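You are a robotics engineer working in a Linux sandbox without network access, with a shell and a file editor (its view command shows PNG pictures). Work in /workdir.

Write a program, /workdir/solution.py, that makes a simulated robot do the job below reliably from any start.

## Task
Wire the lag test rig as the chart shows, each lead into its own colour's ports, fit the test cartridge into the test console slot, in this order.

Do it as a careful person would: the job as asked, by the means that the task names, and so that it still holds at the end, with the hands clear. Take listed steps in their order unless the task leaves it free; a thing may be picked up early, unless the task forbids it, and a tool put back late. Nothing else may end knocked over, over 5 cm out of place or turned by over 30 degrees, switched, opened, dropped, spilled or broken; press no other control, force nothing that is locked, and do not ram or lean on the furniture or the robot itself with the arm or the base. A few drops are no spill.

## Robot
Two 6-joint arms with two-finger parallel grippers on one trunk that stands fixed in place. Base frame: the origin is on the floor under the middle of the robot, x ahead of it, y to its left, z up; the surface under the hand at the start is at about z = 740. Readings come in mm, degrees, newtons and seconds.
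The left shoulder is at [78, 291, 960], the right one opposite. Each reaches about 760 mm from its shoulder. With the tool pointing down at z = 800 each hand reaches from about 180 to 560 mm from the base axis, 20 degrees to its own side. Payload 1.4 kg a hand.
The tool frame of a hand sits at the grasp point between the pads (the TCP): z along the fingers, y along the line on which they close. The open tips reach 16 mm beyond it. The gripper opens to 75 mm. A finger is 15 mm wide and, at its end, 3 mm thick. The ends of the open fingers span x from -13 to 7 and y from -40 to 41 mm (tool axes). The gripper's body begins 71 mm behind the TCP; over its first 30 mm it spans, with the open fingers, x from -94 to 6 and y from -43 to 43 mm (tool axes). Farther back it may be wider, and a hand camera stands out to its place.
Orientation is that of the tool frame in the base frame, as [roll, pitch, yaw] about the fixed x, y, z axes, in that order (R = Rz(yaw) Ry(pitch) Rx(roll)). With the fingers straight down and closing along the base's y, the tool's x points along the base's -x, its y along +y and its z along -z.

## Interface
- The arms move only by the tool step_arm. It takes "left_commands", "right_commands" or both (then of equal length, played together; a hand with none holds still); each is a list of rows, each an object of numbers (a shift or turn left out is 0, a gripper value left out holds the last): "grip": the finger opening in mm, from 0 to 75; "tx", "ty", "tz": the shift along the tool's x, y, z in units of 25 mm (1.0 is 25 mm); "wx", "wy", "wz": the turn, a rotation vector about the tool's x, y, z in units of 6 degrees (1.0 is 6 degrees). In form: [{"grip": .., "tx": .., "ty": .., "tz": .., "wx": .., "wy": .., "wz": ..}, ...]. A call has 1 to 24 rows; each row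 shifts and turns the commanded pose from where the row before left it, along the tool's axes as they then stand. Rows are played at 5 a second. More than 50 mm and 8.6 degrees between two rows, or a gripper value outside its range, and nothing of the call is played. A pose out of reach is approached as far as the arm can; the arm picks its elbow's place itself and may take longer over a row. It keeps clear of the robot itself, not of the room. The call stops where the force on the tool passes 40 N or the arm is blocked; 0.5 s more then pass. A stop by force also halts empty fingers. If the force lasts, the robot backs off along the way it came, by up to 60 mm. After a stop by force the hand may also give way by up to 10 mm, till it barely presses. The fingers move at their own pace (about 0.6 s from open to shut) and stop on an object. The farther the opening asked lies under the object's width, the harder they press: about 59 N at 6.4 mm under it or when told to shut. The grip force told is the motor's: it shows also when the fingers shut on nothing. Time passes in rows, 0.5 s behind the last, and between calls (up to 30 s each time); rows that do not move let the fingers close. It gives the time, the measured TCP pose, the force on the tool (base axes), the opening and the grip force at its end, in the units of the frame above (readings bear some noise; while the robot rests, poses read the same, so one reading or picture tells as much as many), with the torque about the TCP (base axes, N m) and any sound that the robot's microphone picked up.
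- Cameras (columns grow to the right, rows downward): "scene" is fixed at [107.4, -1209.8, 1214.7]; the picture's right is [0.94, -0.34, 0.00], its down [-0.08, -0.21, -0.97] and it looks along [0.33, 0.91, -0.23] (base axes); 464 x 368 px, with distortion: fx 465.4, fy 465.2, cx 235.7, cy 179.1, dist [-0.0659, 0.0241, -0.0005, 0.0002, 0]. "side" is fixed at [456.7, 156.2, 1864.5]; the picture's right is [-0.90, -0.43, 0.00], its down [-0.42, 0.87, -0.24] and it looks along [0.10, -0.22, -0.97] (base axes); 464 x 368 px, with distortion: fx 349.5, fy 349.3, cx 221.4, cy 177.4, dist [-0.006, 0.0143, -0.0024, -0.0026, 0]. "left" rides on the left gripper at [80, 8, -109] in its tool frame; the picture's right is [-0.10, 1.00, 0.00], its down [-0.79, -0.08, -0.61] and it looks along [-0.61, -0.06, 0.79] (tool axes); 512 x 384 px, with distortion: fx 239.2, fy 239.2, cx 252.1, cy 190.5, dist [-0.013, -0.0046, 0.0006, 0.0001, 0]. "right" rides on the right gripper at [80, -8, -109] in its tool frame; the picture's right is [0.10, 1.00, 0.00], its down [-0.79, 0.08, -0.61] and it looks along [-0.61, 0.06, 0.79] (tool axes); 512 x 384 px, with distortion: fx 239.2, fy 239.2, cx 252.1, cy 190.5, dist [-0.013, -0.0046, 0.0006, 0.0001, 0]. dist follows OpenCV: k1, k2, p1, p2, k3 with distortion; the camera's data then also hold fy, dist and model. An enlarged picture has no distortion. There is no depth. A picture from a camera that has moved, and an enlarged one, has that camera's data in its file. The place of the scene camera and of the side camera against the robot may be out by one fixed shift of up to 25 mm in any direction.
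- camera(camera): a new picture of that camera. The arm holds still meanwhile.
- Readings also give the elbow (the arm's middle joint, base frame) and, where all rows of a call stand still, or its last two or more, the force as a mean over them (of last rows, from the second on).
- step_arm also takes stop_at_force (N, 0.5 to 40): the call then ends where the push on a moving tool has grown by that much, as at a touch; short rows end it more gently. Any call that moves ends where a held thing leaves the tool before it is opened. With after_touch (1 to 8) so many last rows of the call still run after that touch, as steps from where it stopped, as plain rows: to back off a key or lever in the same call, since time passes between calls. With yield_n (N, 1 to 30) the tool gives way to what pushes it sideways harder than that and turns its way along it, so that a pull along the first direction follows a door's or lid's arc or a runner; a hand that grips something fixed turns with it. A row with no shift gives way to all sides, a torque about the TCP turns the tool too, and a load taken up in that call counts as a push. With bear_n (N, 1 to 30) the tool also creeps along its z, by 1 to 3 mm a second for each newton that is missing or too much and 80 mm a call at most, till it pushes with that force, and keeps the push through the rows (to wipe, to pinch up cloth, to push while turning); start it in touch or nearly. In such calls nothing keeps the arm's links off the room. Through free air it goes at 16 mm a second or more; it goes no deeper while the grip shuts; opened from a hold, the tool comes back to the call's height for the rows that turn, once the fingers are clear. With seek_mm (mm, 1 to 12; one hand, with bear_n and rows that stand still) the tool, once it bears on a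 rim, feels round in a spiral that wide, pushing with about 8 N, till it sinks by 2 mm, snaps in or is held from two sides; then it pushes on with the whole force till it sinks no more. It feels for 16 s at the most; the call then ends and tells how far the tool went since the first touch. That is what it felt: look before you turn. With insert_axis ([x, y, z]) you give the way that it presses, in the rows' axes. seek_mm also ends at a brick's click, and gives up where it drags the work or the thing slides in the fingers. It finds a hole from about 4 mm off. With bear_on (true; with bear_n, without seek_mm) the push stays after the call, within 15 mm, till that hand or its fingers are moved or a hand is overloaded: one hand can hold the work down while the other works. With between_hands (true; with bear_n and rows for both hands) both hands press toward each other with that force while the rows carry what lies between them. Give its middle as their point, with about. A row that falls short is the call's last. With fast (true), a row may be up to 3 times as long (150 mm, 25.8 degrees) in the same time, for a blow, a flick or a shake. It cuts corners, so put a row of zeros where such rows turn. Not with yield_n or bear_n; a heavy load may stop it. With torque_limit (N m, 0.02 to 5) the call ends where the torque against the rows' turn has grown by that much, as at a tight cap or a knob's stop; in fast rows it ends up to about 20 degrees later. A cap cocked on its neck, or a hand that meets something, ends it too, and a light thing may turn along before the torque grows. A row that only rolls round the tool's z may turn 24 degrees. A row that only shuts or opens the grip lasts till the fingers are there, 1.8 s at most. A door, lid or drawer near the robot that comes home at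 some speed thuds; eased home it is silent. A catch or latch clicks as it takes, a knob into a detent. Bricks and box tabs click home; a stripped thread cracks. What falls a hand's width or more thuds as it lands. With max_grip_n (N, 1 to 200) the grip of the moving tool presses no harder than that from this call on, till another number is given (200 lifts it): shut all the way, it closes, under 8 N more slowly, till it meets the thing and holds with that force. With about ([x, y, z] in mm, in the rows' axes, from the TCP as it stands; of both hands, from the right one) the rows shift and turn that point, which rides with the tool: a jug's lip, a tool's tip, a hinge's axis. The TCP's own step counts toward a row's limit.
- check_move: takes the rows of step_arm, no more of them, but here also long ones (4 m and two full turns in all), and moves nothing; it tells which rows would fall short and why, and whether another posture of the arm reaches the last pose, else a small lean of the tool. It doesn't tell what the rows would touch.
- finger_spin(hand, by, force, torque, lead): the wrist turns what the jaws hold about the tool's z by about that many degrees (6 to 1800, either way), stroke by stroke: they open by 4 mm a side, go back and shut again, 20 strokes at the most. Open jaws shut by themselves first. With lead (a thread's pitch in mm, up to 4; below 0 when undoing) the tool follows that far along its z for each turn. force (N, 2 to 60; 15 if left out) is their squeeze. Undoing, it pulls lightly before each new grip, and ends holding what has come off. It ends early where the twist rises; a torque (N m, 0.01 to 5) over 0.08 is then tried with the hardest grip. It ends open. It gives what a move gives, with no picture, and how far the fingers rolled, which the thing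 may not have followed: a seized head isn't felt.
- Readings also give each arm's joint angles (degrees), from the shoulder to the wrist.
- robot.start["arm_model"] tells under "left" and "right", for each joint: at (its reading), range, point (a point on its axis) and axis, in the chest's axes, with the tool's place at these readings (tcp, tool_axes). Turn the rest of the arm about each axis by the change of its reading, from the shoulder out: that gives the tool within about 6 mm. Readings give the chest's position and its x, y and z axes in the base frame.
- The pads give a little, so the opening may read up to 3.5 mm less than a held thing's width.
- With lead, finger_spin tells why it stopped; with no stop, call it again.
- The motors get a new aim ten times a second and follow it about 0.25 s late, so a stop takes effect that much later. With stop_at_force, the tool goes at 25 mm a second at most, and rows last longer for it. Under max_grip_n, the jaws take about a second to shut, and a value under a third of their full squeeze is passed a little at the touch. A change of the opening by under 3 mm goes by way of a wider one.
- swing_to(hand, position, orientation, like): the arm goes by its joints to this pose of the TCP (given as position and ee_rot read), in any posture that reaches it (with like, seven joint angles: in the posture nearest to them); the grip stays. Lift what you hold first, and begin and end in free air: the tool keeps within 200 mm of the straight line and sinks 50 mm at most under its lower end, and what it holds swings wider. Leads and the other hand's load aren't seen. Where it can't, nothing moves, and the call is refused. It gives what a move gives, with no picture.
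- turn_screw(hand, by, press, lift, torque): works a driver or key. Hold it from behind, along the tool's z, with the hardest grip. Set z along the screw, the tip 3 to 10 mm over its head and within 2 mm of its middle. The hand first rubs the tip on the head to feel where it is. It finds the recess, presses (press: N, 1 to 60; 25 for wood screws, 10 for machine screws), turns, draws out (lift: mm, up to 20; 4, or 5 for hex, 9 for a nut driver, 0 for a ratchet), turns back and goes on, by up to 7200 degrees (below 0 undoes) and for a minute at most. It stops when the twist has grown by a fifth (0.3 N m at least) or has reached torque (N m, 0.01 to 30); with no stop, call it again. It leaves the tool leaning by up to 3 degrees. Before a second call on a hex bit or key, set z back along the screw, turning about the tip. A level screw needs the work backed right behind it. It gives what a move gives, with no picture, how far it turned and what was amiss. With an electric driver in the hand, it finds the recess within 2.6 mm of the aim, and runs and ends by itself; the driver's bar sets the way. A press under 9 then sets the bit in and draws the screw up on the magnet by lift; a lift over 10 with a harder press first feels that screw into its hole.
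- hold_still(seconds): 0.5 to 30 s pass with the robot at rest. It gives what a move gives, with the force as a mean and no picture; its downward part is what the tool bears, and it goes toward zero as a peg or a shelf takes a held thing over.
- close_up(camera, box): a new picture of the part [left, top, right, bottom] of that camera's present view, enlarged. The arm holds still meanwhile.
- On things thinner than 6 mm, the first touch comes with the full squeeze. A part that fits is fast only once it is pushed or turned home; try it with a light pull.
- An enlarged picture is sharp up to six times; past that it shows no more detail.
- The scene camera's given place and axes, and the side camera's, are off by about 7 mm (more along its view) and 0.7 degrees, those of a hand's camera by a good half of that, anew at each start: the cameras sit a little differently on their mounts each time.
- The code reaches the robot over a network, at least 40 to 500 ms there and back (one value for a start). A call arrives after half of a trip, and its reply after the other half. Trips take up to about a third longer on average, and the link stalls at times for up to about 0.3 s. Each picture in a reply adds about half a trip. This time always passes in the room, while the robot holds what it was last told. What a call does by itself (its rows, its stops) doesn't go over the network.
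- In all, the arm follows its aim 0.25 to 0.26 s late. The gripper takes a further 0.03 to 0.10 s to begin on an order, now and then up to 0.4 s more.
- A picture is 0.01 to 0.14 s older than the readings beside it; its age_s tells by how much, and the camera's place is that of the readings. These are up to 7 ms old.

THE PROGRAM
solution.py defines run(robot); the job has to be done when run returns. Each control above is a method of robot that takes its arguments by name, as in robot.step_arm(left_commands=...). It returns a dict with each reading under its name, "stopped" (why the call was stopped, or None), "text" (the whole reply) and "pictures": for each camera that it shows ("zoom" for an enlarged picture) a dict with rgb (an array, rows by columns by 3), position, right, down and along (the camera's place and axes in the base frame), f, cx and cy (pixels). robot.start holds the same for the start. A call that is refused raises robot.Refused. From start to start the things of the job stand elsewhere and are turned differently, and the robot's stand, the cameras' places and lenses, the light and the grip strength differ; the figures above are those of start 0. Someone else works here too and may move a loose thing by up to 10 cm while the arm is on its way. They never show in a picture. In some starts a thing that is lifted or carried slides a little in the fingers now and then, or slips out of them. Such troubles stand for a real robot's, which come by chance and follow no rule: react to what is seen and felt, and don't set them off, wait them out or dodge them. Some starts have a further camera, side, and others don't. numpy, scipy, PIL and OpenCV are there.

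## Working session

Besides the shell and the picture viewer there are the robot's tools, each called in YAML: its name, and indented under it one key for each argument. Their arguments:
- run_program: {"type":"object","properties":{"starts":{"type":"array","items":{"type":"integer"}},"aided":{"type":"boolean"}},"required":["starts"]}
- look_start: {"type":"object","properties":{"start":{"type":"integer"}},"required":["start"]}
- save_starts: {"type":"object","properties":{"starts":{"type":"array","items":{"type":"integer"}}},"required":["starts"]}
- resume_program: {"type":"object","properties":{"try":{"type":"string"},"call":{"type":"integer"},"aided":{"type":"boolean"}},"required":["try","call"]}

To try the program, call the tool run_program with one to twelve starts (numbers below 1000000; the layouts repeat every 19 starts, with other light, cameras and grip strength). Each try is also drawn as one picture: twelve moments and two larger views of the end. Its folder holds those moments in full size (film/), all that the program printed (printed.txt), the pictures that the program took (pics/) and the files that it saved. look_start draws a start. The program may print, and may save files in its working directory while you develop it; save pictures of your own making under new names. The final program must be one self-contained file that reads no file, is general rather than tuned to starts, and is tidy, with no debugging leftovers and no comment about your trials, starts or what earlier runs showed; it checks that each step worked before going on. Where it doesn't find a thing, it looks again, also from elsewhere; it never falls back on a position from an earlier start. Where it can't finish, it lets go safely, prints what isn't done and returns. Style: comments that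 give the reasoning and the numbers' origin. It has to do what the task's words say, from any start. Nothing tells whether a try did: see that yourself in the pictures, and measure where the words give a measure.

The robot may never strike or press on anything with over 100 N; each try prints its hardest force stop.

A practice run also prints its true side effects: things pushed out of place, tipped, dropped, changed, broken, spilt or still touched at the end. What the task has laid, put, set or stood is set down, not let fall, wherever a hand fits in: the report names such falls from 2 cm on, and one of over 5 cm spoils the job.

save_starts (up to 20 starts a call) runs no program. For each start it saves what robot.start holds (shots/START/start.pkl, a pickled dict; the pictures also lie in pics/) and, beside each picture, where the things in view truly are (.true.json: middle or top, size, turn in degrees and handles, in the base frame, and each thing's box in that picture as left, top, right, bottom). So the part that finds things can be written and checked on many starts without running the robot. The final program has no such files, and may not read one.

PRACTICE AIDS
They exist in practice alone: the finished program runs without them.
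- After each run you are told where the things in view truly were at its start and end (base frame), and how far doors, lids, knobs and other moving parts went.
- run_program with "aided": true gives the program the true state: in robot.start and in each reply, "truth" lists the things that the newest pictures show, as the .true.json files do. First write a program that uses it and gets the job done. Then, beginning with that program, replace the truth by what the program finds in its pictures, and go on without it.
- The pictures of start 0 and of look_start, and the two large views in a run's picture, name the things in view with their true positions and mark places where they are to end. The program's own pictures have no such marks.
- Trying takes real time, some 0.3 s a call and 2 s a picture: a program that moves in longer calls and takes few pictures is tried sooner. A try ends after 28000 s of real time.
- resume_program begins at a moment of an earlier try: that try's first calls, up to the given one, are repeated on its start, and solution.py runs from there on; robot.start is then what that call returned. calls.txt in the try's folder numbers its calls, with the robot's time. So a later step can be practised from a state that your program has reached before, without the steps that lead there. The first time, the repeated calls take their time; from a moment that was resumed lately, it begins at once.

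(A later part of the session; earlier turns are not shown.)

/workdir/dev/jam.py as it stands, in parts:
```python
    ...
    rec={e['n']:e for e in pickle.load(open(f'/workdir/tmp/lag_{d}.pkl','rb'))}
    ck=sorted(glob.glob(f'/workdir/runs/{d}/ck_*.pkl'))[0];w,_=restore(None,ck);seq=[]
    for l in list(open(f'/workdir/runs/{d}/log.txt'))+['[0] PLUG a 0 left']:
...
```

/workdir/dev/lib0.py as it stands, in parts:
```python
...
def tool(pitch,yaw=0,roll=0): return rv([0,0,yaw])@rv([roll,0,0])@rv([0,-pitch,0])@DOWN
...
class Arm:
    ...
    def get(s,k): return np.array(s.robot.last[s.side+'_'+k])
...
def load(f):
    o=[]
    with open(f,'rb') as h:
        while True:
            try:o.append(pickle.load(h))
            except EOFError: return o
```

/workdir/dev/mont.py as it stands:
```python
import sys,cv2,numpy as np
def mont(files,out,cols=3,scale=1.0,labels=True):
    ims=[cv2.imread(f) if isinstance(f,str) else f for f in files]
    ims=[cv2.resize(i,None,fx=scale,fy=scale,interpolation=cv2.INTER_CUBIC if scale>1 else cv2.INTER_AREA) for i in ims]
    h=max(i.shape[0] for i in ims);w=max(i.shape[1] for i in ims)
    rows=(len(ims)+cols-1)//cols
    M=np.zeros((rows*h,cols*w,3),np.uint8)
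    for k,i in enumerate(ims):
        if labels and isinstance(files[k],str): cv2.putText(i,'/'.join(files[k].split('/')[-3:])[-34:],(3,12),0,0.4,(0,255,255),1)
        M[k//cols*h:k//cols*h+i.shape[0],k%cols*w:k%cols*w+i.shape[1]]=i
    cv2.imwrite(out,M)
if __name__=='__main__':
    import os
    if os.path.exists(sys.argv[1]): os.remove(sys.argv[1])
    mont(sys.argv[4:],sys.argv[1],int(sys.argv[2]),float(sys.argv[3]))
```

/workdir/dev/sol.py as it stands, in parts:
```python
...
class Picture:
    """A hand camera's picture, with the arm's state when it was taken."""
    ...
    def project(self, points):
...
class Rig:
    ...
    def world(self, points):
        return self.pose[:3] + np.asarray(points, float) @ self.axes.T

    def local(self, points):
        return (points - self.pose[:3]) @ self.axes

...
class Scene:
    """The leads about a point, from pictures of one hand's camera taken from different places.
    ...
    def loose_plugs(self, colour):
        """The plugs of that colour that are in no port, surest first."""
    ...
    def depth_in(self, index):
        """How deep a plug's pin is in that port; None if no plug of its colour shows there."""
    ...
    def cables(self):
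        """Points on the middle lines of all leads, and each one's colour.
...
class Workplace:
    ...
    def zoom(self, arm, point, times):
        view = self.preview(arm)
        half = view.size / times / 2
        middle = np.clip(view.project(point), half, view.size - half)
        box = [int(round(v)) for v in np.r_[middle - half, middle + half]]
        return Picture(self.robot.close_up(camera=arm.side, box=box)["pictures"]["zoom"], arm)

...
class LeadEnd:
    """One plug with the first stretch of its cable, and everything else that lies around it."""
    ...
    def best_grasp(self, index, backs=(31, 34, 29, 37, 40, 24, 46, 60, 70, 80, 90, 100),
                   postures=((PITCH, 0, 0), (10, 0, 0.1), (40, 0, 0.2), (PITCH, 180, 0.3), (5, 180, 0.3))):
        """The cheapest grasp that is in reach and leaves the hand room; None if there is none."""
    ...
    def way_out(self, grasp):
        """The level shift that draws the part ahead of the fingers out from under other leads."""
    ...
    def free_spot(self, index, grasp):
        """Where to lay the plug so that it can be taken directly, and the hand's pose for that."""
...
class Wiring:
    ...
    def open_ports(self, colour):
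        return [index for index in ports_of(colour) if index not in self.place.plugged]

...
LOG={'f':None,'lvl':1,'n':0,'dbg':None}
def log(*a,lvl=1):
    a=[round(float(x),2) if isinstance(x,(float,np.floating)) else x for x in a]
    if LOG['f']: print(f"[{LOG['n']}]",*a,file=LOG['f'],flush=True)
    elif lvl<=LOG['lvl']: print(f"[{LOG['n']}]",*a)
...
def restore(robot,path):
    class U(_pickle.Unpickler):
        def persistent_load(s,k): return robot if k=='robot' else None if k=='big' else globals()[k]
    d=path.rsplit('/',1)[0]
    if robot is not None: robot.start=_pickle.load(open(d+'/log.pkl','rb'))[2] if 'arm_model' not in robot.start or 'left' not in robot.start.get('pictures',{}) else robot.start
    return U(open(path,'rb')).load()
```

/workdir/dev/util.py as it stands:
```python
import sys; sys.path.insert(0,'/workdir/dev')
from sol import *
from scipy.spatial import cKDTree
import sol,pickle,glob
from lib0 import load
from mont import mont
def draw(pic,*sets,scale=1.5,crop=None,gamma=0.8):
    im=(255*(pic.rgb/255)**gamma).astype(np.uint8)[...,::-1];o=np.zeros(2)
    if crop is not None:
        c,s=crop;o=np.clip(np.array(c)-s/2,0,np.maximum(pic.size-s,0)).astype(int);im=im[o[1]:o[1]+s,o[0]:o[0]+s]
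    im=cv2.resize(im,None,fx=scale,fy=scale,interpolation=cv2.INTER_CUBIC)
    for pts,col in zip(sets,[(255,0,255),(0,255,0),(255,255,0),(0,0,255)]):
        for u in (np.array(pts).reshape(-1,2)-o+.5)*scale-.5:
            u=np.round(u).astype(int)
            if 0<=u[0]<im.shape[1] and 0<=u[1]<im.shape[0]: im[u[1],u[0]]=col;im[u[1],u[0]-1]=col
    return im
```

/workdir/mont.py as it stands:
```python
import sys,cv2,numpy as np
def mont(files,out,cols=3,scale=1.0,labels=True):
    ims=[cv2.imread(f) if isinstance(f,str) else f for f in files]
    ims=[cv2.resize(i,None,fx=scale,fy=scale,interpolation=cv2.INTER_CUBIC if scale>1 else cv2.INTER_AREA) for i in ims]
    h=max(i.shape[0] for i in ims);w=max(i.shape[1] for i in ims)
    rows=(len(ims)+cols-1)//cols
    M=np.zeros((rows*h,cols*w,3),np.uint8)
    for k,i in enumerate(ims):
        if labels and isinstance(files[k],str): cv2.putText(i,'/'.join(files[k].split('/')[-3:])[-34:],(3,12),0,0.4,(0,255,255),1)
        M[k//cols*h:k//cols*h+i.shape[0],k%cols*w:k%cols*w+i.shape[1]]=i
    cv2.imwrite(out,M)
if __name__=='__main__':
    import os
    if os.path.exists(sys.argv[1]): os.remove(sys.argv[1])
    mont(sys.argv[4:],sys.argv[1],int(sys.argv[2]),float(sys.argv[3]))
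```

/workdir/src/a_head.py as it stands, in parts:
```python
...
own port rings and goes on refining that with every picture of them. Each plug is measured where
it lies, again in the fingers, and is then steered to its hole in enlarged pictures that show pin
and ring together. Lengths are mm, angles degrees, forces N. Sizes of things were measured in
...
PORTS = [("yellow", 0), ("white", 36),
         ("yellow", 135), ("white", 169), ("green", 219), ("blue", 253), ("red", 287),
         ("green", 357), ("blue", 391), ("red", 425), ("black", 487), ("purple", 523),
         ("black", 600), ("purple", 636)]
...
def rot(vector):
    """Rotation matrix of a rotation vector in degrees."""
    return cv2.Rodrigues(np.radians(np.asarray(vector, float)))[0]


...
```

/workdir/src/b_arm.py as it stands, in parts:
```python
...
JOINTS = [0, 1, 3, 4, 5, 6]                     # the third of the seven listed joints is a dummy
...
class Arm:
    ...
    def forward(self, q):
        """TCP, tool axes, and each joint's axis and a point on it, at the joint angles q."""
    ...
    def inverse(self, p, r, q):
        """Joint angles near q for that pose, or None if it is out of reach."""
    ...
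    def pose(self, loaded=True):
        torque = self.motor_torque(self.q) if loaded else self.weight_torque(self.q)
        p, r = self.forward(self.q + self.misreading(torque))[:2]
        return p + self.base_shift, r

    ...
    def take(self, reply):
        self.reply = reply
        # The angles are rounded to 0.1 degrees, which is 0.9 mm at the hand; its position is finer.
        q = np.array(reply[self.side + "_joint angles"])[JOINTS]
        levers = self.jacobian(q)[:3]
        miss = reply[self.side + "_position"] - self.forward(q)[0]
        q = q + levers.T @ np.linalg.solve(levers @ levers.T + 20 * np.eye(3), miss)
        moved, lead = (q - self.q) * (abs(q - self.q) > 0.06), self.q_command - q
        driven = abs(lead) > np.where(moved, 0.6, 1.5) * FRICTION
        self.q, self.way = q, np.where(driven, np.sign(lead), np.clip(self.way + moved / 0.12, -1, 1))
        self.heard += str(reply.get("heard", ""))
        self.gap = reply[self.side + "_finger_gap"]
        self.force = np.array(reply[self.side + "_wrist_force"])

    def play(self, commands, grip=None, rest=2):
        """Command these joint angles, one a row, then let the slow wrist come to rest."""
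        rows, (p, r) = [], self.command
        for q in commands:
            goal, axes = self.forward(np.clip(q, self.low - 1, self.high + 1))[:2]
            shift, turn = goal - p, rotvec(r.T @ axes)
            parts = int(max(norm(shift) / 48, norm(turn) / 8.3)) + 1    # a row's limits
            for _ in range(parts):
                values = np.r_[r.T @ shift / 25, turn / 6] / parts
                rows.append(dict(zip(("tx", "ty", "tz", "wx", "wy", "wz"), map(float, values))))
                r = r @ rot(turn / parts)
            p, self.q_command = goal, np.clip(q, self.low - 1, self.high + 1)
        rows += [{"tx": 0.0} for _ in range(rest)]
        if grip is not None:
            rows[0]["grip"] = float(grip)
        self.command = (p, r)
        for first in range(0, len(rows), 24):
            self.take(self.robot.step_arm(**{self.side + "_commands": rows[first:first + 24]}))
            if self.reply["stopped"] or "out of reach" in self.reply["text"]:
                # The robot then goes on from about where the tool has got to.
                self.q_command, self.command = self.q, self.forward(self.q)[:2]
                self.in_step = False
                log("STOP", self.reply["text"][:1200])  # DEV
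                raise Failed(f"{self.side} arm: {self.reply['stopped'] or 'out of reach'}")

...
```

```bash
cd /workdir/dev && cat > state.py <<'E'
from util import *
class R: pass
def state(d,calls,ck=None):
    """Wiring restored from the last checkpoint before the first call, and the pictures of those calls."""
    D=f'/workdir/runs/{d}';cks=sorted(int(x.split('_')[-1][:-4]) for x in glob.glob(D+'/ck_*.pkl'))
    ck=ck or max([c for c in cks if c<=min(calls)] or cks[:1])
    f=open(D+'/log.pkl','rb');r=R();r.start=pickle.load(f)[2];w=restore(r,f'{D}/ck_{ck}.pkl')[0];j=w.place;pics={}
    if min(calls)<ck:
        ck=0
        for a in j.rig.arms:a.command=(a.tcp.copy(),a.tool.copy())
    for n in range(1,max(calls)+1):
        try: name,k,rep,_=pickle.load(f)
        except EOFError: break
        if n<=ck: continue
        if name=='step_arm':
            for a in j.rig.arms:
                rows=k.get(a.side+'_commands')
                if rows:
                    p,A=a.command
                    for v in rows:
                        p=p+A@[25*v.get(x,0) for x in('tx','ty','tz')];A=A@rot([6*v.get(x,0) for x in('wx','wy','wz')])
                    a.command=(p,A);q0=np.array(rep[a.side+'_joint angles'])[JOINTS];q=a.inverse(p,A,q0)
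                    if rep['stopped'] or q is None: q=q0;a.command=a.forward(q)[:2]
                    a.q_command=q;a.take(rep)
        elif name in('camera','close_up') and n in calls:
            pics[n]=Picture(list(rep['pictures'].values())[0],getattr(j,k['camera']));pics[n].n=n
    return w,list(pics.values())
BGR=dict(yellow=(0,220,220),white=(255,255,255),green=(0,200,0),blue=(255,80,0),red=(0,0,255),black=(130,130,130),purple=(255,0,180))
def plan(scene,*lines,size=384):
    """top view and side view of the carved points"""
    im=np.zeros((size,512,3),np.uint8);pts,cols=scene.cables;c=scene.centre;rig=scene.rig
    def put(P,col):
        for p in np.array(P).reshape(-1,3):
            for u in(((p[1]-c[1])*1.15+190,(p[0]-c[0])*1.15+190),(400+(p[2]-rig.bench)*1.5,(p[0]-c[0])*1.15+190)):
                if 0<=u[0]<512 and 0<=u[1]<size: im[int(u[1]),int(u[0])]=col
    im[:,400]=60;im[:,442]=40;im[min(int((rig.pose[0]-c[0])*1.15+190),size-1)]=60
    for p,k in zip(pts,cols):put(p,BGR[k])
    for l in lines:put(l,(255,255,0))
    return im
E
cat > t12.py <<'E'
from state import *
import time
sol.LOG['lvl']=2;ims=[]
for d,ns,col,c in(('014_start9',(467,476,483),'white',(-60,-96)),('014_start15',(333,335,337,339,341,343,345),'red',(-60,-380)),('014_start9',(635,642,651),'green',(-60,-280))):
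    w,pics=state(d,ns);print([(p.n,w.rig.local(p.eye).round()) for p in pics]);pics=pics[:3];j=w.place;j.plugged={i:14 for i in j.wired}
    for a in j.rig.arms:a.bias=np.zeros(6)
    t=time.time();s=Scene(w.rig,w.rig.world([*c,5.8]),pics);plugs=s.loose_plugs(col);print(time.time()-t);s.cables;print(time.time()-t,len(s.cables[0]))
    L=[]
    for pl in plugs[:1]:
        e=LeadEnd(j,s,col,pl);i=w.open_ports(col)[0];g=e.best_grasp(i);L.append(e.line)
        if g: print(g.cost,g.back,g.direct,g.entry,g.target,e.way_out(g),e.free_spot(i,g)[0],time.time()-t)
    print([s.depth_in(i) for i in range(14) if abs(PORTS[i][1]+c[1])<110])
    ims+=[draw(p,p.project(s.cables[0]),scale=1) for p in pics[:2]]+[plan(s,*L)]
mont(ims,'/workdir/tmp/a.png',3,0.85)
E
python3 t12.py
```

```text
[(467, array([-97., -97., 259.])), (476, array([-170., -100.,  264.])), (483, array([-145.,  -93.,  264.]))]
[0]   plug white [-15.51 -97.33   8.2 ] [-0.54  0.59] 1.0 0.59 0.54
[0]   plug white [ -8.81 -30.51   7.03] [ 1.84 -4.28] 0.68 0.47 0.57
[0]   plug white [-65.56 -34.21   3.71] [-175.03   -0.67] 0.63 0.23 0.45
[0]   plug white [-42.08 -27.34   5.49] [178.4  -2. ] 0.58 0.27 0.52
[0]   plug white [-62.04 -92.52   4.  ] [ -1.17 -11.13] 0.99 0.47 0.55
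[0]   plug white [-52.06 -29.17   6.06] [164.58  -0.22] 0.82 0.2 0.52
[0]   plug white [-10.22  37.41   6.42] [87.74  3.53] 0.77 0.17 0.33
[0]   plug white [-34.94 -72.03   4.35] [-87.5   -2.97] 0.77 0.18 0.33
[0]   plug white [-25.48 -96.47   4.48] [-0.92 -0.88] 1.06 0.67 0.6
[0]   plug white [-14.41 -30.45   7.15] [ 1.49 -1.97] 0.87 0.34 0.74
[0]   plug white [-57.32 -27.76   6.32] [175.74  -2.85] 0.57 0.26 0.5
[0]   plug white [-48.01 -94.16   5.84] [169.69   2.13] 0.56 0.33 0.38
1.336256980895996
1.7275075912475586 1070
2.051077616350438 70 False [492.6  248.33 748.95] [492.56 238.34 742.93] [-23.72  18.37   0.  ] [476.32 146.88 742.93  -0.  ] 2.1094937324523926
[0]   port 0 [13.99 -0.17  0.04] 0.56 [0.87 0.34 1.  ] [0.13 0.14 0.  ]
[0]   port 1 [13.89  0.16 -0.02] 0.54 [0.76 0.88 1.  ] [0.24 0.12 0.  ]
[0]   port 2 [14.4   0.61 -0.01] 0.61 [0.64 0.   1.  ] [0.36 0.   0.  ]
[0]   port 3 [11.4   0.15 -0.  ] 0.13 [0.   0.39 0.  ] [1.   0.57 1.  ]
[np.float64(13.990436290802588), np.float64(13.88584588467797), np.float64(14.401633168176026), None]
[(337, array([-175., -352.,  242.])), (339, array([-189., -356.,  250.])), (341, array([-167., -264.,  259.]))]
[0]   plug red [ -16.44 -430.67    7.31] [-9.18 -0.97] 0.88 0.43 0.66
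[0]   plug red [ -25.94 -285.32   19.27] [2.68 5.71] 0.78 0.43 0.67
[0]   plug red [-123.56 -296.07   12.2 ] [-162.04   -6.9 ] 0.65 0.65 0.56
[0]   plug red [ -57.43 -283.04   24.35] [173.7   -6.68] 0.6 0.29 0.44
[0]   plug red [ -19.19 -428.79   10.31] [-6.39  3.02] 0.82 0.45 0.66
[0]   plug red [ -28.14 -285.49   19.24] [0.99 3.6 ] 0.73 0.43 0.7
[0]   plug red [-120.12 -289.89   13.02] [-167.95    1.18] 0.64 0.46 0.56
[0]   plug red [ -56.11 -283.01   24.85] [174.15  -3.74] 0.6 0.31 0.44
[0]   plug red [-120.86 -295.46   13.  ] [-162.98   -6.14] 0.65 0.6 0.53
[0]   plug red [ -75.86 -285.33    9.56] [174.87  -0.62] 0.64 0.35 0.49
[0]   plug red [ -53.22 -285.71   16.79] [175.76  11.45] 0.61 0.37 0.48
1.4852757453918457
1.8709385395050049 1346
[0]   port 6 [15.72  0.44 -0.06] 0.93 [1.   0.97 1.  ] [0. 0. 0.]
[0]   port 7 [ 4.4  -0.06 -0.  ] 0.21 [0. 0. 0.] [0.99 1.   1.  ]
[0]   port 8 [16.39 -0.41 -0.09] 0.97 [0.98 0.   1.  ] [0. 0. 0.]
[0]   port 9 [12.57  0.28 -0.12] 0.9 [1.   1.   0.07] [0. 0. 0.]
[0]   port 10 [16.43 -0.71  0.11] 0.89 [0.99 0.91 0.  ] [0. 0. 0.]
[np.float64(15.723160872834223), None, np.float64(16.3901792678593), np.float64(12.569457861291488), np.float64(16.42950735492023)]
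[(635, array([-167., -296.,  257.])), (642, array([-145., -267.,  253.])), (651, array([-169., -290.,  263.]))]
[0]   plug green [ -29.61 -267.99    7.94] [29.1  -5.87] 0.82 0.73 0.65
[0]   plug green [ -71.58 -300.37    6.52] [ 0.18 -5.91] 0.71 0.28 0.51
[0]   plug green [ -77.56 -299.17   27.97] [3.63 4.71] 0.66 0.31 0.46
[0]   plug green [  -7.96 -368.01    6.3 ] [-6.51  0.27] 0.61 0.43 0.39
[0]   plug green [ -65.91 -292.34    6.13] [63.61  3.49] 0.56 0.31 0.47
[0]   plug green [ -65.06 -293.17    5.68] [-144.02   -0.85] 0.67 0.34 0.52
0.7509350776672363
1.0552098751068115 3200
5.6323570482774885 70 False [492.54  47.79 760.74] [492.54  47.79 750.94] [-21.05  36.34   0.  ] [476.2  122.36 742.93   0.  ] 1.4585278034210205
[0]   port 4 [13.81  0.44  0.03] 0.12 [0. 0. 0.] [1. 1. 1.]
[0]   port 5 [17.72 -0.86  0.03] 0.84 [1. 1. 1.] [0. 0. 0.]
[0]   port 6 [17.09 -1.08  0.03] 0.82 [1.   1.   0.78] [0. 0. 0.]
[0]   port 7 [17.78 -2.04  0.2 ] 0.79 [1. 1. 1.] [0. 0. 0.]
[None, np.float64(17.71514463106616), np.float64(17.08705535282934), np.float64(17.780865917829605)]
```

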